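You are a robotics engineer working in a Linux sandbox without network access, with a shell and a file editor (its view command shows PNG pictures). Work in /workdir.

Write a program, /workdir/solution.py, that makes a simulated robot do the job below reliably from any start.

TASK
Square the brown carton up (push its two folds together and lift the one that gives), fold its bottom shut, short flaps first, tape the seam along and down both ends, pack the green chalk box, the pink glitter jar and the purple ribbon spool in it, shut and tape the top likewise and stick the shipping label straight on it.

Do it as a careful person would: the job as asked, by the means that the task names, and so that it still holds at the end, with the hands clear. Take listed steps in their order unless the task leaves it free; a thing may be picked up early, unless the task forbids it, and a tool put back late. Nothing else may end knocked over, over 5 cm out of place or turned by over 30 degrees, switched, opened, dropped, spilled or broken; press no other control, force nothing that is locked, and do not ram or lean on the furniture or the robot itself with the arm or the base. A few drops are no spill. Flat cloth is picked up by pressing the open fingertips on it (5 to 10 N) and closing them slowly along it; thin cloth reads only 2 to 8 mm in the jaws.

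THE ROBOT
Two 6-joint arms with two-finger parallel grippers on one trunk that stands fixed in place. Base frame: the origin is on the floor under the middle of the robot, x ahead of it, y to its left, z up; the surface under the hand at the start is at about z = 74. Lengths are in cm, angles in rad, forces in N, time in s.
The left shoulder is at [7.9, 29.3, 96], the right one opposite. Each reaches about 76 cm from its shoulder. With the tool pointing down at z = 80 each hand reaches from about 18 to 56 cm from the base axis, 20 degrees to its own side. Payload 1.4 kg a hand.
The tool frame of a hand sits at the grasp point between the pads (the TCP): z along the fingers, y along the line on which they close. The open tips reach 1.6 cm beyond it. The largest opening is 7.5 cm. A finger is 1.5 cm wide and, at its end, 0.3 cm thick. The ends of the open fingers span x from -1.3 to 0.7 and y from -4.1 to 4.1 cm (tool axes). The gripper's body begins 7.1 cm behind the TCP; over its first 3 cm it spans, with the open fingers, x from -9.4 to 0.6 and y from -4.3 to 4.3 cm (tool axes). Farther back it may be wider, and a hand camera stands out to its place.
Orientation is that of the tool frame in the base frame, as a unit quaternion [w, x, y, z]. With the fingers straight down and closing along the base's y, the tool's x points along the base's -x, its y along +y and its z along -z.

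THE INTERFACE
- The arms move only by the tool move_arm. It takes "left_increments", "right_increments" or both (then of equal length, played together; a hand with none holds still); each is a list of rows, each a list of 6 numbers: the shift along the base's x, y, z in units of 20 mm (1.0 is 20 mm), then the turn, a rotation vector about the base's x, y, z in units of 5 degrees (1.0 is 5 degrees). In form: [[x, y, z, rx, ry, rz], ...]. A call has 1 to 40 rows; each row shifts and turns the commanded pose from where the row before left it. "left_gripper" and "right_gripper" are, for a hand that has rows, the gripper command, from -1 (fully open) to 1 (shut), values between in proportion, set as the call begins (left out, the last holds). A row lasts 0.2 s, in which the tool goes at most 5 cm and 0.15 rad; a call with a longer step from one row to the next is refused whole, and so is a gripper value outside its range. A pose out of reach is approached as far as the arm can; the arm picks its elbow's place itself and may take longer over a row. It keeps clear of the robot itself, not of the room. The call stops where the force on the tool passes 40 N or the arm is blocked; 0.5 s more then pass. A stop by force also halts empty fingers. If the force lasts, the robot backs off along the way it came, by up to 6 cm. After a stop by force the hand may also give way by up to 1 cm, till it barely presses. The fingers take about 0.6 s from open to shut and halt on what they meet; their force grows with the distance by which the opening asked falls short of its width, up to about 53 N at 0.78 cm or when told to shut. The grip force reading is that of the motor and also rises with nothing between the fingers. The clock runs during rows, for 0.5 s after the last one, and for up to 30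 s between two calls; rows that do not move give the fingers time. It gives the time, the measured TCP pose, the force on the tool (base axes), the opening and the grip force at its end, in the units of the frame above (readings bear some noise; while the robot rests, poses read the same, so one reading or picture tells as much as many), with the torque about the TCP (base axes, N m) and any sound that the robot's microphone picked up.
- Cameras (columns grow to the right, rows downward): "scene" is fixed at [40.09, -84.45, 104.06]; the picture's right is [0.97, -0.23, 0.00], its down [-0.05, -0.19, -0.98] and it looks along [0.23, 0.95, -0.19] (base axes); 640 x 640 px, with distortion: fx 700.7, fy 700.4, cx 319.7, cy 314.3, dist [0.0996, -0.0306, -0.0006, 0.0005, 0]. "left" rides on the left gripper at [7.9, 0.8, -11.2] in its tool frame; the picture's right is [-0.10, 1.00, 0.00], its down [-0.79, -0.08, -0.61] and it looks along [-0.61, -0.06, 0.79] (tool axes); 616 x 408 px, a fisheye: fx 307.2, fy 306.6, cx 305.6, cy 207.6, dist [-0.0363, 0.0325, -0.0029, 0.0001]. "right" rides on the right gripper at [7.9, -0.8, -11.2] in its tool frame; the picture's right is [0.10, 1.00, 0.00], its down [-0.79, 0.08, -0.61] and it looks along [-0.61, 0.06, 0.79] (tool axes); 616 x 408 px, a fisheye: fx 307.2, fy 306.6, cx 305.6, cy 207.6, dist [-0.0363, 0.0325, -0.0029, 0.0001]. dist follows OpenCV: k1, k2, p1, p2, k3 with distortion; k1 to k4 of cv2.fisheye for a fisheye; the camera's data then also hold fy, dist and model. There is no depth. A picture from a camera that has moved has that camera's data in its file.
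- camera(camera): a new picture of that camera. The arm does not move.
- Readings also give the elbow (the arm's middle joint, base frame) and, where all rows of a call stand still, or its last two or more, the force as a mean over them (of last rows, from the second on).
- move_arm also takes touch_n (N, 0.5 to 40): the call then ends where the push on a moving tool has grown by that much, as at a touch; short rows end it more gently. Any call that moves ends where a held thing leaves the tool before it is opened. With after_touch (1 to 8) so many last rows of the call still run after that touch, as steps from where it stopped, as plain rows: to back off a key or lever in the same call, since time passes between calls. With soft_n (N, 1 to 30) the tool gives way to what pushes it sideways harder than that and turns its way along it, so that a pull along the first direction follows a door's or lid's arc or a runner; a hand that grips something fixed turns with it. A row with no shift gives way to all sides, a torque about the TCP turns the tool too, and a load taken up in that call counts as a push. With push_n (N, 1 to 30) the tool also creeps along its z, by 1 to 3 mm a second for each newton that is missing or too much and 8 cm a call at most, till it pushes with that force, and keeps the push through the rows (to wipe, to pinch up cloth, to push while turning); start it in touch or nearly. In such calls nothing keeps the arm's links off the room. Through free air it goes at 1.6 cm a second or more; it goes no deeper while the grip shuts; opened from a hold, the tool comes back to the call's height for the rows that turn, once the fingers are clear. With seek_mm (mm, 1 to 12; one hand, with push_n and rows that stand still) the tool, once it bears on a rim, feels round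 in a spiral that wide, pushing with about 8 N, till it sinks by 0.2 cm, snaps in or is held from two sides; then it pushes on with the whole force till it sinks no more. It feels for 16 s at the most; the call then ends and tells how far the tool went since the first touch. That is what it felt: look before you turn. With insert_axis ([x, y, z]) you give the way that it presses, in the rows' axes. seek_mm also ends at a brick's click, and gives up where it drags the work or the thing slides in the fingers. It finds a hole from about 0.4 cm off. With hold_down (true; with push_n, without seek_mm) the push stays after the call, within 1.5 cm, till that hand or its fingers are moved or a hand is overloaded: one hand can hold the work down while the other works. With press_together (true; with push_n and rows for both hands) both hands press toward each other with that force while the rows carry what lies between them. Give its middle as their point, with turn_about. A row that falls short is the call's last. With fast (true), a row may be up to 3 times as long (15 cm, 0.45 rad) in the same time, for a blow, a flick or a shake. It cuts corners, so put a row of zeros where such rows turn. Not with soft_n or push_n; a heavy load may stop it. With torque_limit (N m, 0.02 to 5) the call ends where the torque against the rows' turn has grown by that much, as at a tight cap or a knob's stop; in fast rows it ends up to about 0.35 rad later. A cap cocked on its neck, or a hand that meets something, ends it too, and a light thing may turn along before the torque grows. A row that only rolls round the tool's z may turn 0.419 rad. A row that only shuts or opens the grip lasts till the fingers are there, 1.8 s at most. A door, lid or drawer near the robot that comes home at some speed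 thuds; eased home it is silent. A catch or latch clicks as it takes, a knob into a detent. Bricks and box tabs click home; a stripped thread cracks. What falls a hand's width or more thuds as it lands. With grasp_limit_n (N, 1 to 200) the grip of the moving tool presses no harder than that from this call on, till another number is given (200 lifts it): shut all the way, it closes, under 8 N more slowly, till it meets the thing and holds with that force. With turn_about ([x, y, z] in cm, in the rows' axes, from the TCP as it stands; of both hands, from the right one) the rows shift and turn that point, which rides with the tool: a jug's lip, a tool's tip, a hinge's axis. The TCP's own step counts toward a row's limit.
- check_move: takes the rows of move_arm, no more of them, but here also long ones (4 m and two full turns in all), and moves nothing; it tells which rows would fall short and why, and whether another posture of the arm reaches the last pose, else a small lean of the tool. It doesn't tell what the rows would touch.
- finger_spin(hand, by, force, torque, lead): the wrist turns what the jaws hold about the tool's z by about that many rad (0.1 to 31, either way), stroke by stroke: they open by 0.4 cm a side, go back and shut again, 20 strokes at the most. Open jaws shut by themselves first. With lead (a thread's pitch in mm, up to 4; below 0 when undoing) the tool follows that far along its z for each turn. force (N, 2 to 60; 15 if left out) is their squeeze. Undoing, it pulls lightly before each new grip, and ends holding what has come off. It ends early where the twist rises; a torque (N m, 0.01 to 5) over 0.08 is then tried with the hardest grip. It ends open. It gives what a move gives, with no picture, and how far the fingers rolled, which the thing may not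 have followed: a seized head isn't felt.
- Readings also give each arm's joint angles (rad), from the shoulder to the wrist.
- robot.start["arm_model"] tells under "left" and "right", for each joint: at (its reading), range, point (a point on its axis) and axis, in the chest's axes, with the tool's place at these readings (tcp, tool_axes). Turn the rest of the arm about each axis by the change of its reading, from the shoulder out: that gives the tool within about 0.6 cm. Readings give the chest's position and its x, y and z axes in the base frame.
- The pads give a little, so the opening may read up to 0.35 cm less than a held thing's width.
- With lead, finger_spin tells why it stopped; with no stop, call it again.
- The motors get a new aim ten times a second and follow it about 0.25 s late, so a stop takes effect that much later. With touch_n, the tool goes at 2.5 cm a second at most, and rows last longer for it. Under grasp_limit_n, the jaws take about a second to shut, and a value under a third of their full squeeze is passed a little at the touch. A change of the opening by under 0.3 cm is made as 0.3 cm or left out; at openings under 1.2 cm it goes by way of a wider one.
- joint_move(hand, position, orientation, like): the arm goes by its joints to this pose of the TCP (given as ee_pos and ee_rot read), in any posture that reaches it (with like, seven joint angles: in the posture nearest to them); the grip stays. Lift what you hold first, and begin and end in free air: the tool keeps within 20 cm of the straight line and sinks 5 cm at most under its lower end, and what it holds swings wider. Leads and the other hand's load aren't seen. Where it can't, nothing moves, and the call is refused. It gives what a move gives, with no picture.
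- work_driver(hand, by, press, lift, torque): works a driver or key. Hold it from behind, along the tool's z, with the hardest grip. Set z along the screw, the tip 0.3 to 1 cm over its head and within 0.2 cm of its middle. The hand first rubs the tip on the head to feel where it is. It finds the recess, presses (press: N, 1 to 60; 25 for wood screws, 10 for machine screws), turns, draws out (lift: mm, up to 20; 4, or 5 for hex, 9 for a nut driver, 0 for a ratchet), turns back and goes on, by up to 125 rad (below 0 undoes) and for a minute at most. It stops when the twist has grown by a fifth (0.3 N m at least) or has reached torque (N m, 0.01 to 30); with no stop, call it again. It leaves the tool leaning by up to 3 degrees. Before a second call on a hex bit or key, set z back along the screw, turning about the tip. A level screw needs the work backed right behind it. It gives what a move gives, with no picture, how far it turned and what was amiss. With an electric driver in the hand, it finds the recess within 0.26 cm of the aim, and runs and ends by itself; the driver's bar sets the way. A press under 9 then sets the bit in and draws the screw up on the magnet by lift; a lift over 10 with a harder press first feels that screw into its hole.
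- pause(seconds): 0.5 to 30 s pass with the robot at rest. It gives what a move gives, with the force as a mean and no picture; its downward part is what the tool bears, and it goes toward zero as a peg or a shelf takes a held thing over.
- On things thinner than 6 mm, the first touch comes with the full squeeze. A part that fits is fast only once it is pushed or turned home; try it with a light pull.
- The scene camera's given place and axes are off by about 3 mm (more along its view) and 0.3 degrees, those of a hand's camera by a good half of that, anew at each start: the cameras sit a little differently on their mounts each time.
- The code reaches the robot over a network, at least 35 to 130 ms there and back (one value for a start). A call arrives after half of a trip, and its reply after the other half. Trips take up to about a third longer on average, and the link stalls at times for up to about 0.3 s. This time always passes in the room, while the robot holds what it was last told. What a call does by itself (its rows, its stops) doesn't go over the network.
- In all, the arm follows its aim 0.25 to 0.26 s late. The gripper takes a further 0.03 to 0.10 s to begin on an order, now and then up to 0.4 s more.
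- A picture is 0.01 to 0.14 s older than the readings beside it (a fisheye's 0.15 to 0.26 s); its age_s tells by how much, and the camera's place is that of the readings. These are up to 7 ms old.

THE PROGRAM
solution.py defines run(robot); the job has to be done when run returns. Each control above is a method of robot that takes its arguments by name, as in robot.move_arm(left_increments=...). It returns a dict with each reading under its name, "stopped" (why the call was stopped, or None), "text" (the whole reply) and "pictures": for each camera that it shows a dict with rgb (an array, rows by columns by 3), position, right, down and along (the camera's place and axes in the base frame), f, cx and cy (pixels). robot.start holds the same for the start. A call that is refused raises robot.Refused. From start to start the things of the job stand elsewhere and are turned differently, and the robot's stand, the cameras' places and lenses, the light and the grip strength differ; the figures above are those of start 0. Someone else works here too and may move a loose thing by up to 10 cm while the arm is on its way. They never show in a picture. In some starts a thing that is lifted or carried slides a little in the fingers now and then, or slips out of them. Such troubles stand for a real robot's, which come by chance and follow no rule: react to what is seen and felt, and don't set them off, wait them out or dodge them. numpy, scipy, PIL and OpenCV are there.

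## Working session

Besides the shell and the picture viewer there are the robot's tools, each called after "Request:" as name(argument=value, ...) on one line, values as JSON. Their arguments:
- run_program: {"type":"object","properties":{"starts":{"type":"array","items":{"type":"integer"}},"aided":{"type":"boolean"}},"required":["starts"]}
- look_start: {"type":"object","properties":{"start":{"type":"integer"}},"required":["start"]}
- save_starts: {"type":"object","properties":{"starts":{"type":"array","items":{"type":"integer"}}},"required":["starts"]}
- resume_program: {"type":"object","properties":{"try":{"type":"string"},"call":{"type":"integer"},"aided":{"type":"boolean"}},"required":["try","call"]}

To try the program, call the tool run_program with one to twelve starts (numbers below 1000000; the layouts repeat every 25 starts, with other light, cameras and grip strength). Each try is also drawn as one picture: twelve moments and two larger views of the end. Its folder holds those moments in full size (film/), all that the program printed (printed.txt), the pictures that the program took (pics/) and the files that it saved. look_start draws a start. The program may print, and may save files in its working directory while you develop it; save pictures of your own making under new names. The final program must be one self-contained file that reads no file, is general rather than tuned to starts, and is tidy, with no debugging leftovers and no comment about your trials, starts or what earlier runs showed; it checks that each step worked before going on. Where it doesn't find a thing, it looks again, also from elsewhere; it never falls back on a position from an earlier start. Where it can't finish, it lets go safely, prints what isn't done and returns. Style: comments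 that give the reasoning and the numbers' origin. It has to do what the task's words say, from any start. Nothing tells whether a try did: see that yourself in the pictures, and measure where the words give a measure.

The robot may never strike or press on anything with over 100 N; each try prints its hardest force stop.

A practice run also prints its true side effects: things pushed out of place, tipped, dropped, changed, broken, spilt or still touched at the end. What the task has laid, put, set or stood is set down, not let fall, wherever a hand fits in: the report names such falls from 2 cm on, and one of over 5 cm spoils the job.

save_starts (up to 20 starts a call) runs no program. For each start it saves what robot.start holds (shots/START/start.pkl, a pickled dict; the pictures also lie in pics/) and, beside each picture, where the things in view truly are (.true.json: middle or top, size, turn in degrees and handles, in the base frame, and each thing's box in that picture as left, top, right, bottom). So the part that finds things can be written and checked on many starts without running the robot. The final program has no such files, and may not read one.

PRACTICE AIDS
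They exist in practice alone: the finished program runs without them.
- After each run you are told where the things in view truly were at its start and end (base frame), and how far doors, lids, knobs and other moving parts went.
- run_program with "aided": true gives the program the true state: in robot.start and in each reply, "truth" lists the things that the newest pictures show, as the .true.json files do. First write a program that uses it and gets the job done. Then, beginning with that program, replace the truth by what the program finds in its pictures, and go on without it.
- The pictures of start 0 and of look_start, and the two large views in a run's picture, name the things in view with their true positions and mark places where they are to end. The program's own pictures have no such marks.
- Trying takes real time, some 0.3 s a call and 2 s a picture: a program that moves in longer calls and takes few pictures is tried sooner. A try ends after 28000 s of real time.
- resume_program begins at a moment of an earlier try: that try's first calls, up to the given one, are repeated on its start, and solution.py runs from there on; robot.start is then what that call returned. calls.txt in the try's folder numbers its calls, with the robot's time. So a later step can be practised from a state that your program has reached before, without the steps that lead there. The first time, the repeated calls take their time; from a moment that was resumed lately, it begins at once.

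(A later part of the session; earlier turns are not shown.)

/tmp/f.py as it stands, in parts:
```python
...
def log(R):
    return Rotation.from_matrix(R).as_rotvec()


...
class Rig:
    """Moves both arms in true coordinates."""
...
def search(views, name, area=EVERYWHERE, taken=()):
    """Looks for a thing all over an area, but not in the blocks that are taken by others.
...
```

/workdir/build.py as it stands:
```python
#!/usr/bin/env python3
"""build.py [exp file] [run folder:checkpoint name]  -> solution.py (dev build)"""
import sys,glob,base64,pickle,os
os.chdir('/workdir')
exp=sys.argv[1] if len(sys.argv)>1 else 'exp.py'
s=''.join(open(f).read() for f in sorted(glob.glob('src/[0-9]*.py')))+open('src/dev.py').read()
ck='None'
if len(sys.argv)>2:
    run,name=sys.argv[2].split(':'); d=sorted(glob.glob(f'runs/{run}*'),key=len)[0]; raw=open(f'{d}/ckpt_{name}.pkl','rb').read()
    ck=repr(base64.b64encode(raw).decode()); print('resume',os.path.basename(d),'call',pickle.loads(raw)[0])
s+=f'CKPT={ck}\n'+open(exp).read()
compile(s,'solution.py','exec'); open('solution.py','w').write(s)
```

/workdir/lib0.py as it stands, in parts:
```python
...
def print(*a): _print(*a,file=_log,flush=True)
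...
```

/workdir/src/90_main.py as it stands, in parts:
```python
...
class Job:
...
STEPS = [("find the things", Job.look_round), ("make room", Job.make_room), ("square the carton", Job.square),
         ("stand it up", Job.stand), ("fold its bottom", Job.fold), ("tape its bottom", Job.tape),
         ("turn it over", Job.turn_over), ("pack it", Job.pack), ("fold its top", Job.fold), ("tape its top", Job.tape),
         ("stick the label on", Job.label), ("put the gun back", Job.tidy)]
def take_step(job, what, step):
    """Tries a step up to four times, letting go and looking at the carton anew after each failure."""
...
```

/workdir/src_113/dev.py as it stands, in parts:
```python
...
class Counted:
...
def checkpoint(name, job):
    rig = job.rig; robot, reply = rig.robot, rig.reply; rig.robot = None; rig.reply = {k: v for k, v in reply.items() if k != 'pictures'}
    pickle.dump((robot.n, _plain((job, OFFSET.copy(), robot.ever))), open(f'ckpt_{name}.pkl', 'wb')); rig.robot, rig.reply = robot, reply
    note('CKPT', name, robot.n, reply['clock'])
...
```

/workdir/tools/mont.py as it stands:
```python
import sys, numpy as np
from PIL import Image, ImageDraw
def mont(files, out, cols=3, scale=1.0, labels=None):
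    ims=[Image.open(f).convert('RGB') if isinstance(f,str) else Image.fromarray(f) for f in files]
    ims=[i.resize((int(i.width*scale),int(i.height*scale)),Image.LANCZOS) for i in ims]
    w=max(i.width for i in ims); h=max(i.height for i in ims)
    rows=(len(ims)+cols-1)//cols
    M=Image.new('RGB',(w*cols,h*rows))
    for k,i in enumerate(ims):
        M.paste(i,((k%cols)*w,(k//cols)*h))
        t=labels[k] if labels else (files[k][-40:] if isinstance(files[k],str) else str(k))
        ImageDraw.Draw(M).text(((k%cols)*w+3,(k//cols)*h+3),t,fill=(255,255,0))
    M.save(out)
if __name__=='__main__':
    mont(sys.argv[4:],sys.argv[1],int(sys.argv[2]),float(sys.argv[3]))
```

View /workdir/runs/130_start212/film.png

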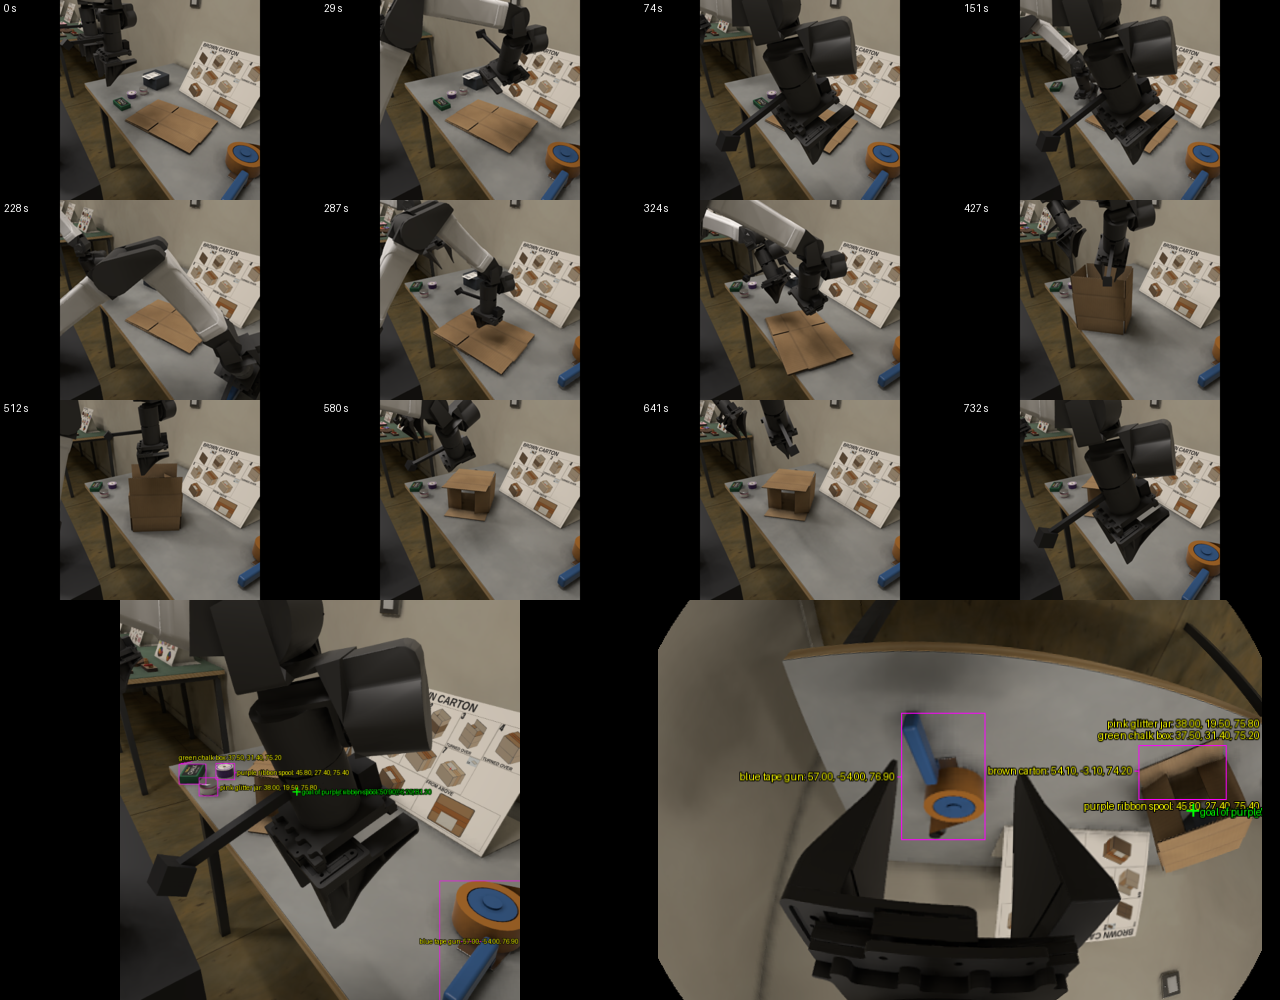

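```bash
cd /workdir; ls runs/130_start212/pics | grep png | tr '\n' ' '; ls runs/130_start212/film; cat runs/130_start212/pics/$(ls runs/130_start212/pics | grep json | tail -1) | head -c 600
```

```text
000_left.png 000_right.png 000_scene.png 001_left.png 002_right.png 004_scene.png 006_right.png 007_scene.png 009_right.png 010_scene.png 012_right.png 015_right.png 018_right.png 020_right.png 023_right.png 025_right.png 030_left.png 032_left.png 035_left.png 037_left.png 039_left.png 042_left.png 044_left.png 046_left.png 049_scene.png 052_left.png 054_left.png 057_left.png 063_left.png 077_left.png 083_left.png 098_left.png 104_left.png 119_right.png 121_right.png 123_right.png 130_right.png 143_right.png 145_right.png 147_left.png 150_right.png 151_scene.png 156_scene.png 165_left.png 167_right.png 168_scene.png 174_scene.png 182_left.png 184_right.png 185_scene.png 190_scene.png 213_left.png 215_right.png 216_scene.png 219_scene.png 228_left.png 230_right.png 231_scene.png 234_scene.png 241_left.png 243_right.png 244_scene.png 248_scene.png 268_left.png 270_right.png 271_scene.png 274_scene.png 281_left.png 283_right.png 284_scene.png 287_scene.png 297_left.png 299_right.png 300_scene.png 306_left.png 308_right.png 309_scene.png 317_left.png 320_right.png 321_scene.png 328_left.png 330_right.png 331_scene.png 338_left.png 340_right.png 341_scene.png 348_right.png 350_right.png 352_right.png 359_right.png 370_right.png 372_right.png 00_0s.png
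01_29s.png
02_74s.png
03_151s.png
04_228s.png
05_287s.png
06_324s.png
07_427s.png
08_512s.png
09_580s.png
10_641s.png
11_732s.png
{"position": [50.68, -57.72, 100.31], "right": [-0.911, 0.0388, -0.4106], "down": [-0.1791, 0.8595, 0.4786], "along": [0.3714, 0.5097, -0.776], "f": 307.2, "cx": 305.6, "cy": 207.6, "fy": 306.6, "dist": [-0.0363, 0.0325, -0.0029, 0.0001], "model": "fisheye", "age_s": 0.209}
```

```bash
cd /workdir; cat src/40_box.py
```

```text
# ---------------------------------------------------------------- moving the carton

# Side, splay and flip, as for pinch; in all of them the wide side of the palm is clear of the carton.
FLAP_PINCHES = ([("left", splay, 1) for splay in (120, 130, 135)] + [("right", splay, -1) for splay in (55, 85, 105)]
                + [("right", splay, 1) for splay in (80, 100, 120)])


def pinch(pitch, splay, flip):
    """Tool pose, about the lying carton's middle, that pinches the upper long flap halfway along,
    the fingers pitch degrees off the flap's plane and splay degrees off the crease."""
    lean = vec(0, -cosd(pitch), -sind(pitch))
    return Pose(vec(0, CREASE, 7.15) - 3.5 * lean,
                axes(X * cosd(splay) + lean * sind(splay), y=flip * np.cross(lean, X)))


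def standing_way(rig, carton, place):
    """How a hand takes the lying carton by a flap and stands it on its far end at place: the side
    and the tool's poses, or None. No wrist can turn all of the quarter turn, so the flap bends a
    little at the start. Hanging from it, the carton sags by some 16 degrees; it lands on its near
    edge and is tipped upright over that, which takes the hand farther."""
    lying, foot = carton.middle(), HALF[2] if carton.sealed else OPEN_HALF
    stood, sag = place @ Pose(R=rot(X, 90)) + foot * Z, (foot + CREASE + 3.5) * sind(16) * place.R[:, 1]
    corners = np.array([(0, y, z) for y in (-foot, OPEN_HALF) for z in (-HALF[1], HALF[1])])

    def tilted(angle):
        return stood.turned(rot(place.R[:, 0], angle - 90), place(HALF[1] * Y))

    def fits(side, pose):
        return (rig.margin(side, pose) > 0.06
                and from_trunk(arm_balls(side, inverse(side, pose)[0], hand_balls(6))[:-8]) > 1.0)

    options = []
    for side, *grasp in FLAP_PINCHES:
        low = next((p for p in range(20, 50, 3)
                    if all(fits(side, lying @ pinch(p, *grasp) + (back * lying.R[:, 1] - 1.8 * Z))
                           for back in (0, 7))), 0)
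        high = next((p for p in range(90, 60, -2) if fits(side, tilted(p) @ pinch(0, *grasp) + (sag + 4 * Z))
                     and fits(side, stood @ pinch(p - 90, *grasp) + 4 * Z)), 0)
        if low and high:
            options.append((2 * high - low, low, high, side, grasp))
    for _, low, high, side, grasp in sorted(options, reverse=True):
        first, level, lift = lying @ pinch(low, *grasp), (0.6 - 3.5 * sind(low)) * Z, []
        for t in np.linspace(0, 1, 21)[1:]:
            pose = lying.toward(tilted(high) + sag, t)
            pose += (TABLE + 4.0 * min(1, 2 * t) - pose(corners)[:, 2].min()) * Z
            lift.append(pose @ pinch(low * max(0, 1 - 1.5 * t) ** 1.5, *grasp))
        if all(rig.margin(side, pose) > 0.02 for pose in lift):
            note("  stand", low, high, side, grasp)  # DEV
            return side, [first + (7 * lying.R[:, 1] + level), first + level, first + Z, *lift,
                          tilted(high) @ pinch(0, *grasp), stood @ pinch(high - 90, *grasp)]
    return None


def stand_up(rig, carton, place, side, poses):
    before, around, shut, *lift, on_edge, stood = poses
    park(rig, OTHER[side])
    travel(rig, side, before, gap=6.0)
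    confirm(rig, carton)
    rig.go(side, around, speed=1.2)
    rig.go(side, shut, speed=0.6, gap=0, rest=1)
    st(rig, 'shut', side)  # DEV
    carton.expect(place=place, lying=False)
    rig.play({side: lift})
    rig.go(side, on_edge, stood, speed=0.7)
    rig.grip(side, 4)
    rig.shift(side, -2 * stood.R[:, 2], speed=1)
    rise(rig, side, 7, speed=1.2)


def flap_grips(height):
    """Pinches, in the standing carton's frame, of the near long flap whose crease is at that height."""
    return [Pose((x, 7.15, height + FLAP - 2.3), aslant(bearing, lean))
            for lean in (0, 10, -10, 20, -20) for x in (0, -4, 4) for bearing in (0, 180)]


def carry_carton(rig, carton, goal):
    """Pinches the near long flap of the open carton and takes the carton toward goal, as far as the
    wrist can turn, with its far edge just trailing on the table."""
    park(rig, "left")
    for part in (1, 0.6, 0.35):
        way = [carton.place.toward(goal, t) for t in np.linspace(0, part, 16)]
        score, grip = max(((min(0.8, ease(rig, "right", [pose @ grip for pose in way[::5]], 5, ["carton"])), grip)
                           for grip in flap_grips(carton.lid().p[2] - TABLE)), key=lambda option: option[0])
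        if score > 0.3:
            break
    else:
        raise Trouble("the right hand cannot reach the carton's flap")
    travel(rig, "right", eased(rig, "right", way[0] @ grip + 6 * Z), gap=5.0)
    confirm(rig, carton)
    rig.go("right", way[0] @ grip, speed=1.2)
    rig.grip("right", 0)
    carton.expect(place=way[-1])
    rig.play({"right": [pose @ grip + 0.8 * Z for pose in way] + [way[-1] @ grip]})
    rig.grip("right", 4.0)
    rise(rig, "right", 6)


def nudge(rig, carton, turn):
    """Turns the standing carton by that angle, with a fingertip on its near wall 9 cm from the middle.
    Its radius of gyration being 7.3 cm, it pivots about a point 6 cm to the other side."""
    def tool(out):
        return carton.place @ tip_at(vec(-9 * np.sign(turn), HALF[1] + out, 8), aslant(90, 50))

    park(rig, "left")
    travel(rig, "right", tool(3), gap=0)
    rig.go("right", tool(-15 * sind(abs(turn))), speed=0.5, rest=1)
    rig.go("right", tool(3))
    carton.expect(place=carton.place.turned(rot(Z, turn), carton.place(6 * np.sign(turn) * X)))


def pivot_grip(side, lying, out=0.0):
    """Tool pose, about a point of an end wall, that touches it with one corner of one fingertip;
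    the finger's edges stand off by some 20 degrees, or a crease would catch on them."""
    splay, pitch, roll, tip = ((72, 30, 30, (0.7, -2.3, 1.6)) if side == "right" else
                               (29, 120, 148, (-1.3, -2.3, 1.6)) if lying else (29, 90, 212, (-1.3, 2.3, 1.6)))
    inward = -SIDES[side] * X
    fingers = inward * cosd(splay) - (Y * cosd(pitch) + Z * sind(pitch)) * sind(splay)
    return tip_at(-(HALF[0] + out) * inward, axes(fingers, x=inward) @ rot(Z, roll), vec(*tip))


def turning_way(carton, goal):
    """Where the line between the two pivots is as the carton is taken, lifted and set down at goal.
    The pivots lie to the robot's side of its middle, so that its weight turns it."""
    hold, foot = (vec(3.4, 0), -HALF[[2, 1]]) if carton.lying else (vec(4.5, -0.5), -vec(HALF[1], OPEN_HALF))
    first = carton.middle() @ Pose((0, *hold))
    high = TABLE + np.hypot(*(hold - foot)) + 1.2
    last = goal @ Pose((0, -hold[1], hold[0] - foot[0] - 0.3))
    return first, first + (high - first.p[2]) * Z, last + (high - last.p[2]) * Z, last


def quarter_turn(rig, carton, goal):
    """Lifts the carton between two fingertips set on its end walls: it swings a quarter turn,
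    top away from the robot, and is set down so. Two fingers a side would bind and slip."""
    (first, high, over, last), lying = turning_way(carton, goal), carton.lying

    def carry(*legs, squeeze, rest=0):
        paths = {side: [rig.aim(side)] for side in SIDES}
        for pose, speed in legs:
            ends = {side: pose @ pivot_grip(side, lying, -0.3) for side in SIDES}
            count = int(np.linalg.norm(ends["left"].p - paths["left"][-1].p) / speed) + 3
            for side, path in paths.items():
                path += [path[-1].toward(ends[side], (k + 1) / count) for k in range(count)]
        rig.play({side: path[1:] for side, path in paths.items()}, rest=rest,
                 pushes={side: squeeze * (0.08 * Z - g * pose.R[:, 0]) for side, g in SIDES.items()})
        showpivots(rig, pose)  # DEV

    for side in SIDES:
        travel(rig, side, first @ pivot_grip(side, lying, 3), gap=4.0)
    confirm(rig, carton)
    carry((first, 0.5), squeeze=0)
    carry((first, 0.5), squeeze=6)
    carton.expect(place=goal, lying=not lying, flaps=np.zeros(4), taped=False, sealed=True)
    carry((high, 0.4), squeeze=6, rest=4)
    # At 6 N the left wrist is near its limit. The swing is over, so the squeeze can ease off.
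    carry((over, 0.8), (last, 0.4), squeeze=4.5)
    carry((last, 0.5), squeeze=0)
    rig.play({side: rig.line(side, last @ pivot_grip(side, lying, 3), speed=0.7) for side in SIDES})
```

```bash
cd /workdir; rm -f view/a.png; cd runs/130_start212/pics; python3 /workdir/tools/mont.py /workdir/view/a.png 4 0.6 241_left.png 243_right.png 244_scene.png 248_scene.png 268_left.png 270_right.png 271_scene.png 274_scene.png 281_left.png 283_right.png 284_scene.png 287_scene.png 297_left.png 299_right.png 300_scene.png 309_scene.png
```

```text
(no output)
```

View /workdir/view/a.png

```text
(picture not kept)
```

```bash
cd /workdir; cat src/35_carton.py
```

```text
# ---------------------------------------------------------------- the squared carton
# Its place is a frame on the table under its middle: x along the seams and toward the left
# arm, y toward the robot. Its working end faces up, or, while it lies, the robot.

HALF = vec(10.35, 7.33, 5.28)  # half of the shut carton's outer size
FLAP = 7.0
CREASE = 5.1  # from the middle to the long flaps' creases; the short ones' are 0.4 nearer
OPEN_HALF = CREASE + FLAP


class Carton:
    def __init__(self, place):
        self.place, self.lying, self.shear = place, True, 0.0
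        self.flaps = np.zeros(4)  # at the working end: left, right, near, far; 0 is open, 90 shut
        self.taped, self.sealed = False, False  # whether that end is taped, and whether the other is
        self.labelled = False
        self.was = None  # the carton as it was before a move that has not been checked yet

    def expect(self, **state):
        """Notes what the move that now begins should make of it."""
        self.was = copy(self)
        vars(self).update(state)

    def middle(self):
        return self.place + Z * (HALF[1] * cosd(self.shear) if self.lying else HALF[2] if self.sealed else OPEN_HALF)

    def lid(self):
        """The frame level with the creases of the upper long flaps."""
        return self.middle() + CREASE * Z

    def top(self):
        """The frame on the upper face of the shut flaps."""
        return self.middle() + HALF[2] * Z

    def parts(self):
        body = self.middle() @ Pose(R=rot(X, -90 * self.lying))
        along, across, sheets = 10.3 * X, 7.3 * vec(sind(self.shear), cosd(self.shear), 0), []
        for out, side, crease, angle in zip((along, -along, across, -across), (across, across, along, along),
                                            (4.7, 4.7, CREASE, CREASE), self.flaps):
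            sheets.append([out + g * side + z * Z for g in (1, -1) for z in (CREASE, -CREASE)])
            for end, angle in ((1, angle), (-1, 90 * self.sealed)):
                flap = FLAP * (end * Z * cosd(angle) - unit(out) * sind(angle))
                sheets.append([out + g * (side - 0.65 * unit(side)) + end * crease * Z + t * flap
                               for g in (1, -1) for t in (0, 1)])
        return [(body(sheet), "card") for sheet in sheets]

    def block(self):
        corners = self.place.inv()(np.vstack([sheet for sheet, _ in self.parts()]))
        return self.place @ Pose((corners.max(0) + corners.min(0)) / 2), np.ptp(corners, axis=0) / 2

    def fitted(self, views):
        """A copy with place, shear and flaps corrected to the outline in the views, and how well it fits."""
        def model(x, y, yaw, shear):
            most = 3 if self.sealed or self.taped else 15  # it springs back to within 10 degrees; tape holds it square
            seen.place, seen.shear = flat(x, y, yaw), np.clip(shear, -most, most)
            return seen.parts()

        def with_flap(k, angle):
            seen.flaps[k] = angle
            # A flap that is seen against card only keeps the angle it is meant to have.
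            return sum(patch.evidence(seen.parts()) for patch in patches) - 6 * abs(angle - self.flaps[k])

        seen, patches = copy(self), patches_of(views, self.middle().p, 25)
        seen.flaps, seen.was = self.flaps.copy(), None
        (x, y, yaw), before = numbers_of(self.place), self.place
        numbers, _ = fit(patches, model, [(x, y, yaw, self.shear)], vec(3, 3, 10, 8))
        for _ in range(2):
            # On a long way the fit may lose its heading, and the carton may leave the patches.
            if not alike(flat(*numbers[:3]), before, 3, 15):
                before = seen.place = flat(*numbers[:3])
                patches = patches_of(views, seen.middle().p, 25)
                guesses = [(*numbers[:2], yaw + turn, self.shear) for turn in range(-60, 61, 30)]
                numbers, _ = fit(patches, model, guesses, vec(3, 3, 10, 8))
        if not self.lying:
            numbers[2] = 100 + wrap(numbers[2] - 100, 180)  # standing, it looks the same from both sides
        model(*numbers)
        # The short flaps stay shut under a creased long one, and all of them under the tape.
        for k in range(4 if self.taped else 2 * (self.flaps[2:].max() > 20), 4):
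            seen.flaps[k] = max(range(-20, 101, 5), key=lambda angle: with_flap(k, angle))
        numbers, quality = fit(patches, model, [numbers], vec(0.7, 0.7, 3, 3))
        model(*numbers)
        return seen, quality


def see_carton(rig, carton):
    """Measures the carton from the fixed camera and from each free hand; returns the pictures.
    Its last move may have failed, so it is also tried as it was before."""
    rig.room["carton"] = carton.block()
    hands = [outlooks(rig, side, carton.middle().p, (37, 45), (35, 55), ["carton"])
             for side in SIDES if not rig.arms[side].holds]
    views = []
    for _ in range(3):
        views = [view for hand in hands for view in islice(hand, 1)] + [rig.look("scene")] + views[:len(hands)]
        for view in views if "gun" in rig.room else ():  # its roll has the card's hue
            view.hide([placed(rig.things["gun"], GUN_BALLS)])
        seen, quality = max((guess.fitted(views) for guess in (carton, carton.was) if guess),
                            key=lambda found: found[1])
        compare(rig, seen, quality, views)  # DEV
        # A true fit agrees in 80 % of the pixels or more. A false one needs all the shear
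        # that it may have, or lies on the floor, which is as brown as the card.
        if quality > 0.75 and abs(seen.shear) < 14 and on_table(rig, seen.place.p[None]) > 0:
            vars(carton).update(vars(seen))
            rig.room["carton"] = carton.block()
            return views
    raise Trouble("the carton does not look as it should")


def confirm_place(rig, place, middle, parts_at, gain):
    """With the hands about to touch the carton: makes sure that nobody has moved it meanwhile, which would
    show as a gain in agreement at another place. An alarm that a closer look has disproved is not repeated."""
    patches = patches_of([rig.look("scene")], middle, 25)
    if patches and not (rig.doubted and alike(rig.doubted, place, 1.5, 5)):
        numbers, quality = fit(patches, lambda *numbers: parts_at(flat(*numbers)), [numbers_of(place)], vec(3, 3, 10))
        note("  confirm", numbers - numbers_of(place), quality, agreement(patches, parts_at(place)))  # DEV
        if quality > agreement(patches, parts_at(place)) + gain and not alike(flat(*numbers), place, 2, 7):
            rig.doubted = place
            raise Trouble("the carton has been moved")


def confirm(rig, carton):
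    parts = posed(carton.place.inv(), carton.parts())
    confirm_place(rig, carton.place, carton.middle().p, lambda place: posed(place, parts), 0.16)
```

```bash
cd /workdir; python3 - <<'E'
import re,glob
rows=[]
for f in sorted(glob.glob('runs/1[0-2][0-9]_*/log.txt')+glob.glob('runs/09[0-9]_*/log.txt')):
    sec=None
    for l in open(f):
        m=re.match(r'===== (\d+)',l)
        if m: sec=int(m.group(1))
        m=re.search(r'SEE .* \((-?\d+) (-?\d+) (-?\d+) (-?\d+)\) q (\S+).* B (\S+) T (\S+)',l)
        if m and sec in (4,8):
            s=[int(m.group(i)) for i in (1,2,3,4)]
            t=m.group(6 if sec==4 else 7).split(',')
            if max(s[2:])<20 and (max(s[:2])>10 or any(x!='-' and int(x)>10 for x in t[:2])): rows.append((f.split('/')[1],sec,s[:2],t[:2],m.group(5)))
print(len(rows))
from collections import Counter
print(Counter(min(r[2]) for r in rows))
for r in rows:
    tt=[int(x) for x in r[3] if x!='-']
    if min(r[2])<85 or (tt and min(tt)<82): print(r)
E
```

```text
249
Counter({90: 162, 85: 25, 80: 17, 0: 12, 10: 7, 75: 6, 15: 5, -5: 4, 50: 4, 5: 2, 25: 2, 70: 2, 20: 1})
('093_start112', 4, [80, 90], ['89', '86'], '0.93')
('093_start114', 4, [15, 30], ['12', '31'], '0.96')
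('093_start114', 4, [10, 30], ['12', '31'], '0.97')
('093_start114', 4, [15, 30], ['12', '31'], '0.96')
('093_start114', 4, [15, 30], ['13', '31'], '0.95')
('093_start114', 4, [15, 35], ['17', '35'], '0.96')
('093_start114', 4, [20, 35], ['17', '35'], '0.96')
('093_start114', 4, [80, 90], ['89', '77'], '0.95')
('093_start120', 4, [10, 30], ['11', '30'], '0.91')
('093_start120', 4, [10, 25], ['9', '25'], '0.93')
('093_start120', 4, [5, 25], ['9', '25'], '0.94')
('093_start120', 4, [10, 25], ['9', '25'], '0.92')
('093_start120', 4, [-5, 30], ['13', '31'], '0.92')
('093_start120', 4, [15, 30], ['13', '31'], '0.92')
('093_start120', 4, [10, 25], ['9', '26'], '0.85')
('093_start120', 4, [5, 25], ['9', '26'], '0.93')
('093_start120', 4, [10, 25], ['9', '26'], '0.92')
('093_start122', 4, [75, 95], ['88', '90'], '0.93')
('095_start101', 4, [75, 90], ['89', '87'], '0.90')
('095_start105', 4, [0, 80], ['-10', '0'], '0.84')
('095_start105', 4, [25, 80], ['-11', '1'], '0.80')
('095_start105', 4, [25, 80], ['-20', '1'], '0.81')
('095_start114', 4, [80, 90], ['88', '86'], '0.95')
('095_start118', 4, [80, 90], ['94', '90'], '0.93')
('095_start118', 4, [80, 90], ['92', '90'], '0.94')
('095_start120', 4, [80, 90], ['91', '89'], '0.92')
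('095_start123', 4, [80, 90], ['89', '89'], '0.91')
('095_start123', 4, [80, 90], ['89', '87'], '0.92')
('095_start123', 8, [0, 65], ['73', '86'], '0.90')
('095_start123', 8, [50, 75], ['75', '85'], '0.81')
('095_start123', 8, [50, 75], ['75', '85'], '0.91')
('095_start123', 8, [50, 75], ['75', '85'], '0.90')
('098_start103', 4, [75, 90], ['88', '89'], '0.94')
('098_start105', 4, [80, 90], ['89', '88'], '0.93')
('098_start105', 8, [90, 90], ['78', '85'], '0.95')
('098_start106', 4, [75, 90], ['89', '90'], '0.93')
('098_start111', 8, [90, 90], ['78', '90'], '0.94')
('102_start121', 4, [80, 90], ['89', '87'], '0.92')
('102_start121', 4, [80, 90], ['89', '87'], '0.95')
('104_start106', 4, [75, 90], ['88', '91'], '0.94')
('104_start106', 4, [75, 90], ['88', '91'], '0.94')
('104_start106', 8, [90, 90], ['78', '91'], '0.92')
('104_start108', 4, [80, 90], ['92', '92'], '0.95')
('104_start108', 4, [80, 90], ['89', '84'], '0.96')
('104_start108', 8, [90, 90], ['88', '81'], '0.95')
('104_start113', 4, [80, 90], ['92', '91'], '0.94')
('104_start113', 4, [80, 90], ['89', '86'], '0.95')
('104_start129', 8, [0, 45], ['-2', '42'], '0.89')
('104_start129', 8, [0, 45], ['-2', '42'], '0.85')
('104_start129', 8, [0, 35], ['-6', '32'], '0.86')
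('104_start129', 8, [-5, 35], ['-6', '32'], '0.86')
('104_start129', 8, [-5, 35], ['-3', '32'], '0.86')
('104_start129', 8, [0, 35], ['-3', '32'], '0.86')
('104_start129', 8, [0, 45], ['-2', '43'], '0.90')
('104_start129', 8, [0, 45], ['-2', '43'], '0.86')
('104_start129', 8, [0, 45], ['-3', '43'], '0.89')
('104_start129', 8, [0, 45], ['-3', '43'], '0.86')
('104_start129', 8, [0, 40], ['-2', '39'], '0.85')
('104_start129', 8, [0, 40], ['-2', '39'], '0.87')
('104_start131', 4, [70, 90], ['88', '86'], '0.94')
('104_start131', 4, [70, 90], ['88', '86'], '0.93')
('104_start146', 4, [10, 90], ['95', '96'], '0.94')
('104_start146', 4, [50, 90], ['89', '87'], '0.93')
('104_start146', 4, [-5, 90], ['89', '87'], '0.93')
('104_start149', 8, [90, 90], ['78', '88'], '0.95')
('109_start161', 8, [90, 90], ['78', '87'], '0.91')
('109_start165', 4, [80, 100], ['92', '94'], '0.92')
('109_start165', 4, [80, 100], ['89', '86'], '0.93')
('110_start158', 8, [90, 90], ['78', '82'], '0.94')
('110_start163', 8, [90, 90], ['87', '80'], '0.92')
('127_start167', 4, [90, 90], ['87', '81'], '0.95')
('127_start167', 8, [90, 90], ['87', '80'], '0.95')
('128_start211', 8, [90, 90], ['88', '80'], '0.91')
```

View /workdir/runs/130_start222/film.png

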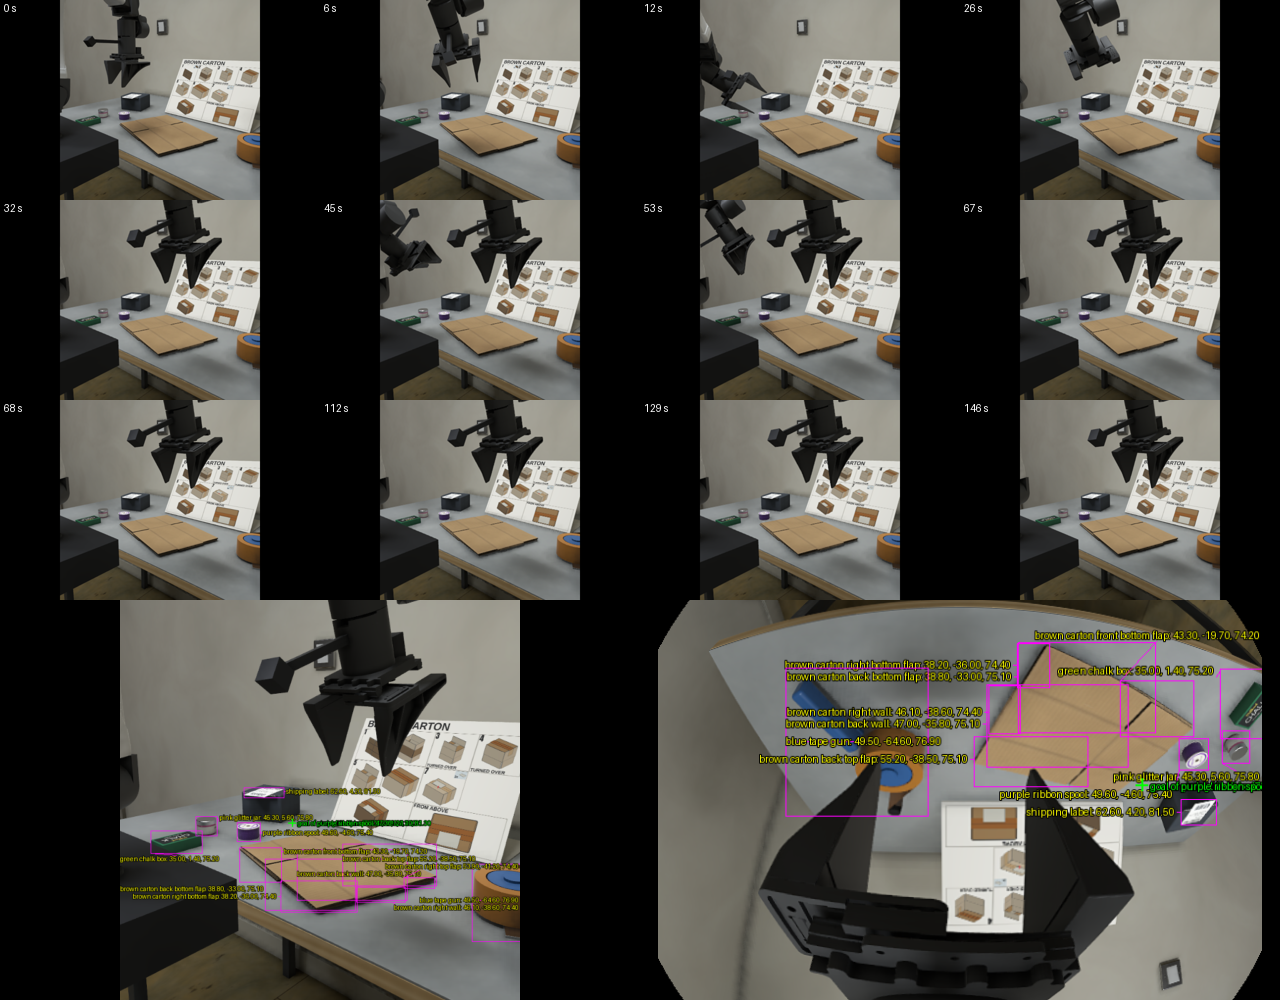

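```bash
cd /workdir; cat src/30_calib.py; cat runs/130_start222/calls.txt | tr '\n' ';'; ls runs/130_start222/pics | grep png | tr '\n' ' '
```

```text
# ---------------------------------------------------------------- the flat carton
# Frame: origin on the table under its middle, x from the raised fold (where the long wall
# lies on top) to the low fold, y along the folds. Sizes are fitted to its outline in pictures.

def flat_outline(slots):
    """Edges of the flat carton's upper face, which slopes from 1.25 cm to 0.76 at the low fold."""
    segments = [((-17, -4.5, 1.25), (-17, 4.5, 1.25), -X), ((17, -4.2, 0.76), (17, 4.2, 0.76), X)]
    for g in (1, -1):
        segments += [((-16.2, 12.12 * g, 1.25), (2.2, 12.12 * g, 1.25), g * Y),
                     ((3.8, 11.8 * g, 1.23), (16.1, 11.8 * g, 0.79), g * Y),
                     ((-16.67, 5.6 * g, 1.25), (-16.67, 11.6 * g, 1.25), -X),
                     ((16.62, 5.4 * g, 0.77), (16.62, 11.3 * g, 0.77), X)]
        if slots:
            segments += [((2.65, 5.8 * g, 1.25), (2.65, 11.2 * g, 1.25), X),
                         ((3.28, 5.8 * g, 1.24), (3.28, 11.2 * g, 1.24), -X)]
    return sample_edges(segments)


def match_flat(view, carton):
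    """Finds the flat carton's outline in one picture, letting the camera move freely about the
    tool. Returns model points, their pixels and the edges' normals, or None."""
    channel, first = view.brown(), view.pose
    pivot, move = first(vec(0, 0, 13)), np.zeros(6)

    def moved(m):
        return first.turned(exp(m[3:]), pivot) + m[:3]

    for reach in (35, 20, 10, 4, 2.5, 2):
        points, outward, along = flat_outline(reach < 5)
        view.pose = moved(move)
        pixels, normals, ok = view.edges(channel, carton(points), outward @ carton.R.T, along @ carton.R.T, reach, 12)
        view.pose = first
        if ok.sum() < 40:
            return None
        points, pixels, normals = points[ok], pixels[ok], normals[ok]

        def misses(m):
            off = ((view.project(carton(points), moved(m)) - pixels) * normals).sum(1)
            return np.r_[off, m[:3] * 0.3, m[3:] * 3]

        move = least_squares(misses, move, loss="cauchy", f_scale=max(0.5, reach / 5), max_nfev=12).x
    close = np.abs(misses(move)[:-6]) < 1.0
    return (points[close], pixels[close], normals[close]) if close.sum() > 90 else None


def calibrate(rig, carton, matches):
    """Fits both arms' errors and the carton's place to all pictures of it at once. Returns
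    whether that worked."""
    # How far each unknown is expected to be off: joint zeros, hand mount, the arm's foot;
    # then the fixed camera (3 mm and 0.3 degrees by its data sheet).
    arm_spread = np.r_[np.radians([1, 1.5, 1.5, 3, 2, 2]), [0.3] * 3, np.radians([0.5] * 3), [0.25] * 3]
    spread = np.r_[arm_spread, arm_spread, [0.3] * 3, np.radians([0.3] * 3)]

    def misses(u):
        e, place, out = u[:36] * spread, flat(*u[36:]), [u[:36] * 2.5]
        for view, (points, pixels, normals) in matches:
            if view.arm is None:
                pose = view.pose @ Pose(e[30:33], exp(e[33:]))
            else:
                pose = view.placed(e[:15] if view.arm.side == "left" else e[15:30])
            out.append(((view.project(place(points), pose) - pixels) * normals).sum(1) * 0.5)
        return np.concatenate(out)

    u = least_squares(misses, np.r_[np.zeros(36), numbers_of(carton)], max_nfev=10).x
    note("calibration", len(matches), [len(m[0]) for v, m in matches if v.arm is None], 2 * np.median(np.abs(misses(u)[36:])), u[36:])  # DEV
    if 2 * np.median(np.abs(misses(u)[36:])) > 0.7:  # pixels; a sound fit leaves about 0.45
        return False
    for side, error in zip(SIDES, (u[:30] * spread[:30]).reshape(2, 15)):
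        arm = rig.arms[side]
        q = arm.joints(arm.aim)[0]
        arm.error = error
        arm.aim = arm.true_pose(q, arm.flex(q, arm.push))
    rig.scene_error = Pose(u[30:33] * spread[30:33], exp(u[33:36] * spread[33:]))
    put(rig, "flat carton", flat(*u[36:]))
    return True


def survey(rig):
    """Calibrates both arms on the flat carton, and finds everything in the same pictures."""
    def unhidden(view):
        return view.sample(1.0 - view.hidden, carton(flat_outline(False)[0])).mean()

    rig.room, rig.scene_error = dict(UNKNOWN), Pose()
    views = [rig.look(side) for side in SIDES]
    rig.play({side: rig.swing(side, PARK[side]) for side in SIDES})
    for _ in range(3):
        views.append(rig.look("scene"))
        if not recognise(rig, views, "flat carton"):
            find(rig, "flat carton", "right")
        carton, scenes = rig.things["flat carton"], []
        for side in ("right", "left"):
            # Eight postures with the joints set as differently as can be, visited nearest first.
            options = vantages(rig, side, carton.p, (30, 38, 46), (10, 30, 50), ("unseen", "flat carton"))
            spread, chosen = vec(2, 1, 1, 1, 1, 0.6), options[:1]
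            for _ in range(min(8, len(options)) - 1):
                chosen.append(max(options, key=lambda a: min(np.linalg.norm((a[0] - b[0]) * spread) for b in chosen)))
            while chosen:
                nearest = np.argmin([np.abs(q - rig.arms[side].read).max() for q, _, _ in chosen])
                views.append(look_from(rig, side, chosen.pop(nearest)[2]))
                if not scenes or unhidden(scenes[-1]) < 0.97:  # a parked hand may hide it from the fixed camera
                    scenes.append(rig.look("scene"))
            park(rig, side)
        note("  scenes", [round(unhidden(view), 2) for view in scenes])  # DEV
        views += [max(scenes, key=unhidden), rig.look("scene")]
        if calibrated(rig, carton, views):
            break
        views = []
    else:
        raise Trouble("the arms could not be calibrated")
    take_stock(rig, views)
    dump_views('survey.pkl', views, carton=carton, truth=rig.robot.ever)  # DEV


def calibrated(rig, carton, views):
    """Whether all views agree after calibration; they don't if the carton was moved."""
    # Only the slots between the flaps tell its two ends apart.
    options = [(turned, [(view, match) for view in views if (match := match_flat(view, turned))])
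               for turned in (carton, carton @ Pose(R=rot(Z, 180)))]
    carton, matches = max(options, key=lambda option: sum(len(match[0]) for _, match in option[1]))
    if len(matches) < 0.7 * len(views) or not calibrate(rig, carton, matches):
        return False
    for view in views:
        view.pose = view.placed(view.arm.error) if view.arm else view.pose @ rig.scene_error
    return True


def take_stock(rig, views):
    rig.things["table"] = search_table(views)
    for name in ("leaflet", "feeder", "gun", "chalk box", "ribbon spool", "glitter jar"):
        if not recognise(rig, views, name):
            find(rig, name, "left")
    for name in UNKNOWN:
        del rig.room[name]
1 0.1 s camera;2 0.2 s camera;3 2.9 s move_arm;4 3.0 s camera;5 6.0 s move_arm;6 6.0 s camera;7 6.2 s camera;8 9.7 s move_arm;9 9.8 s camera;10 12.5 s move_arm;11 12.6 s camera;12 15.7 s move_arm;13 15.8 s camera;14 19.3 s move_arm;15 19.4 s camera;16 23.3 s move_arm;17 23.4 s camera;18 25.9 s move_arm;19 26.0 s camera;20 28.3 s move_arm;21 28.4 s camera;22 32.3 s move_arm;23 39.1 s move_arm;24 39.2 s camera;25 41.9 s move_arm;26 42.0 s camera;27 45.3 s move_arm;28 45.4 s camera;29 47.9 s move_arm;30 48.0 s camera;31 53.2 s move_arm;32 53.3 s camera;33 56.6 s move_arm;34 56.7 s camera;35 58.8 s move_arm;36 58.9 s camera;37 61.2 s move_arm;38 61.3 s camera;39 67.5 s move_arm;40 67.6 s camera;41 94.8 s move_arm;42 111.7 s move_arm;43 129.3 s move_arm;44 145.5 s move_arm;000_left.png 000_right.png 000_scene.png 001_left.png 002_right.png 004_scene.png 006_right.png 007_scene.png 009_right.png 012_right.png 014_right.png 017_right.png 019_right.png 022_right.png 024_right.png 029_left.png 031_left.png 034_left.png 036_left.png 039_left.png 041_left.png 044_left.png 046_left.png 049_scene.png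 
```

```bash
cd /workdir; cat > exp.py <<'E'
def experiment(robot):
    job=Job(Rig(robot)); take_step(job,*STEPS[0]); checkpoint(1,job)
E
cat tools/exp_all.py; ./build.py exp.py; sed -n '/^def run/,$p' src/dev.py; cat tools/dryrun.py | head -60
```

```text
def experiment(robot):
    job=Job(Rig(Counted(robot))); steps(job,0,12)
def run(robot):
    try: experiment(robot)
    except Exception as e: note('CRASH', repr(e)[:150]); trouble_note(e)
exec(open('/workdir/tools/dry.py').read())
import time,traceback
def close_in(rig, side, name, choose, gap, hover=6.0):
    before=rig.things[name]; grip=choose(before)
    travel(rig, side, eased(rig, side, before @ grip + hover * Z), gap=gap, rest=2)
    rig.go(side,eased(rig,side,before@grip+2.5*Z),eased(rig,side,before@grip))
    if name=='gun': print('   gun grip',f1(grip.p),'%.0f'%np.degrees(np.arcsin(grip.R[0,2])),'eased by %.0f'%np.degrees(np.linalg.norm(log(rig.aim(side).R@(before@grip).R.T))))
    GRIPGAP[side]=ITEMS[name][1] if name in ITEMS else 2.2 if name=='gun' else 0
    return grip
measure_grip=lambda rig: WORK_GRIP
def check_tape(*a): pass
def label_at(*a): return Pose()
def find(rig,name,side): return rig.things[name]
def measure_flat(rig): return rig.things['flat carton']
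def confirm_flat(*a): pass
confirm=confirm_flat
def see_carton(rig,carton,sides=SIDES):
    rig.room['carton']=carton.block()
    for s in sides:
        V=vantages(rig,s,carton.middle().p,(37,45),(35,55),['carton'])
        if not V: print('   no vantage',s); continue
        travel(rig,s,min(V,key=lambda o:np.abs(o[0]-rig.arms[s].read).sum())[2])
    return []
_crease=crease_long
def crease_long(*a):
    GRIPGAP['left']=0.25; _crease(*a); GRIPGAP.pop('left')
Rig.look=lambda self,name: None
_lag=Rig.lag
_send0=Rig.send
def _s(self,*a,**k):
    _send0(self,*a,**k); self.sounds+='rip'+'snap'*('lay' not in [f.name for f in traceback.extract_stack()])
Rig.send=_s
DRY_IGNORE|={'gun','flat carton','carton',*ITEMS}
last=int(os.environ.get('LAST',3))
for k in sys.argv[1:]:
    t=time.time(); print('==',k); ROWS[0]=0; GRIPGAP.clear()
    if ':' in k: job=dry_job(k); rig=job.rig; first=int(k.split(':')[1])
    else: rig=_rich(pickle.load(open(f'/tmp/stock_{k}.pkl','rb'))); rig.robot=Fake(); rig.sounds=''; job=Job(rig); job.gun_home=rig.things['gun']; upgrade(job); first=1
    try:
        for i in range(first,last):
            if last>3: print('--',STEPS[i][0],ROWS[0])
            GRIPGAP.clear(); STEPS[i][1](job)
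    except Trouble as e: print('TROUBLE',e,[f.name for f in traceback.extract_tb(e.__traceback__)])
    print('time %.0f'%(time.time()-t),'rows',ROWS[0])
```

```bash
cd /workdir; cat > exp.py <<'E'
def experiment(robot):
    job=Job(Rig(Counted(robot))); take_step(job,*STEPS[0])
E
./build.py exp.py; grep -n "def step_note" -A8 src/dev.py
```

```text
137:def step_note(job, what):
138-    k = [w for w, _ in STEPS].index(what)
139-    if k == 0 and true_flat(job.rig.robot.ever):
140-        OFFSET[:] = job.rig.things['flat carton'].p - true_flat(job.rig.robot.ever).p; note('offset', OFFSET)
141-    checkpoint(str(k + 1), job); note('=====', k + 1, STEPS[k + 1][0] if k < 11 else 'END')
142-def steps(job, first, last): work(job, STEPS[first:last])
143-def run(robot):
144-    try: experiment(robot)
145-    except Exception as e: note('CRASH', repr(e)[:150]); trouble_note(e)
```

Request:
run_program(starts=[222], aided=true)

```text
start 222: the program ran to its end; ended at 67 s after 40 calls; force stops 0; side effects: none; picture: runs/131_start222/film.png
truly, at the start (base frame, cm): brown carton middle [51.5, -22.5, 74.2], turned -109.0 degrees; green chalk box middle [35.0, 1.4, 75.2], turned 178.0 degrees; brown carton inside top [47.3, -21.1, 81.3], turned -109.0 degrees; pink glitter jar middle [45.3, 5.6, 75.8], turned 76.0 degrees; purple ribbon spool middle [49.6, -4.6, 75.4], turned -148.0 degrees; shipping label middle [62.6, 4.2, 81.5], turned -73.0 degrees; brown carton back bottom flap middle [38.8, -33.0, 75.1], turned to 0.0 degrees (shut 90.0, open 0.0); brown carton front bottom flap middle [43.3, -19.7, 74.2], turned to 0.0 degrees (shut 90.0, open 0.0); brown carton left bottom flap middle [44.6, -17.0, 74.8], turned to 0.0 degrees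 (shut 90.0, open 0.0); brown carton right bottom flap middle [38.2, -36.0, 74.4], turned to -0.0 degrees (shut 90.0, open 0.0); brown carton back wall middle [47.0, -35.8, 75.1], turned to 178.0 degrees (shut 90.0, open 0.0); brown carton left wall middle [52.5, -19.6, 74.8], turned to 2.0 degrees (shut 90.0, open 0.0); brown carton right wall middle [46.1, -38.6, 74.4], turned to 2.0 degrees (shut 90.0, open 0.0); brown carton back top flap middle [55.2, -38.5, 75.1], turned to 0.0 degrees (shut 90.0, open 0.0); brown carton front top flap middle [59.7, -25.3, 74.2], turned to 0.0 degrees (shut 90.0, open 0.0); brown carton left top flap middle [60.3, -22.3, 74.8], turned to 0.0 degrees (shut 90.0, open 0.0)
truly, at the end (base frame, cm): green chalk box middle [35.0, 1.4, 75.2], turned 178.0 degrees; brown carton inside top [47.3, -21.1, 81.3], turned -109.0 degrees; pink glitter jar middle [45.3, 5.6, 75.8], turned 76.0 degrees; purple ribbon spool middle [49.6, -4.6, 75.4], turned -148.0 degrees; shipping label middle [62.6, 4.2, 81.5], turned -73.0 degrees; brown carton right bottom flap middle [38.2, -36.0, 74.4], turned to -0.0 degrees (shut 90.0, open 0.0); brown carton back bottom flap middle [38.8, -33.0, 75.1], turned to 0.0 degrees (shut 90.0, open 0.0); brown carton right wall middle [46.1, -38.6, 74.4], turned to 2.0 degrees (shut 90.0, open 0.0); blue tape gun middle [49.5, -64.6, 76.9], turned 24.0 degrees; brown carton back wall middle [47.0, -35.8, 75.1], turned to 178.0 degrees (shut 90.0, open 0.0); brown carton right top flap middle [53.9, -41.2, 74.4], turned to -0.0 degrees (shut 90.0, open 0.0); brown carton back top flap middle [55.2, -38.5, 75.1], turned to 0.0 degrees (shut 90.0, open 0.0); brown carton front bottom flap middle [43.3, -19.7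, 74.2], turned to 0.0 degrees (shut 90.0, open 0.0)
truly, parts that move: brown carton back bottom flap turns from 90 (shut) to 0 (open) degrees: 0 at the start, 0 to 0 on the way, 0 at the end; brown carton front bottom flap turns from 90 (shut) to 0 (open) degrees: 0 at the start, 0 to 0 on the way, 0 at the end; brown carton left bottom flap turns from 90 (shut) to 0 (open) degrees: 0 at the start, 0 to 0 on the way, 0 at the end; brown carton right bottom flap turns from 90 (shut) to 0 (open) degrees: -0 at the start, -0 to -0 on the way, -0 at the end; brown carton back wall turns from 90 (shut) to 0 (open) degrees: 178 at the start, 178 to 178 on the way, 178 at the end; brown carton left wall turns from 90 (shut) to 0 (open) degrees: 2 at the start, 2 to 2 on the way, 2 at the end; brown carton right wall turns from 90 (shut) to 0 (open) degrees: 2 at the start, 2 to 2 on the way, 2 at the end; brown carton back top flap turns from 90 (shut) to 0 (open) degrees: 0 at the start, 0 to 0 on the way, 0 at the end
```

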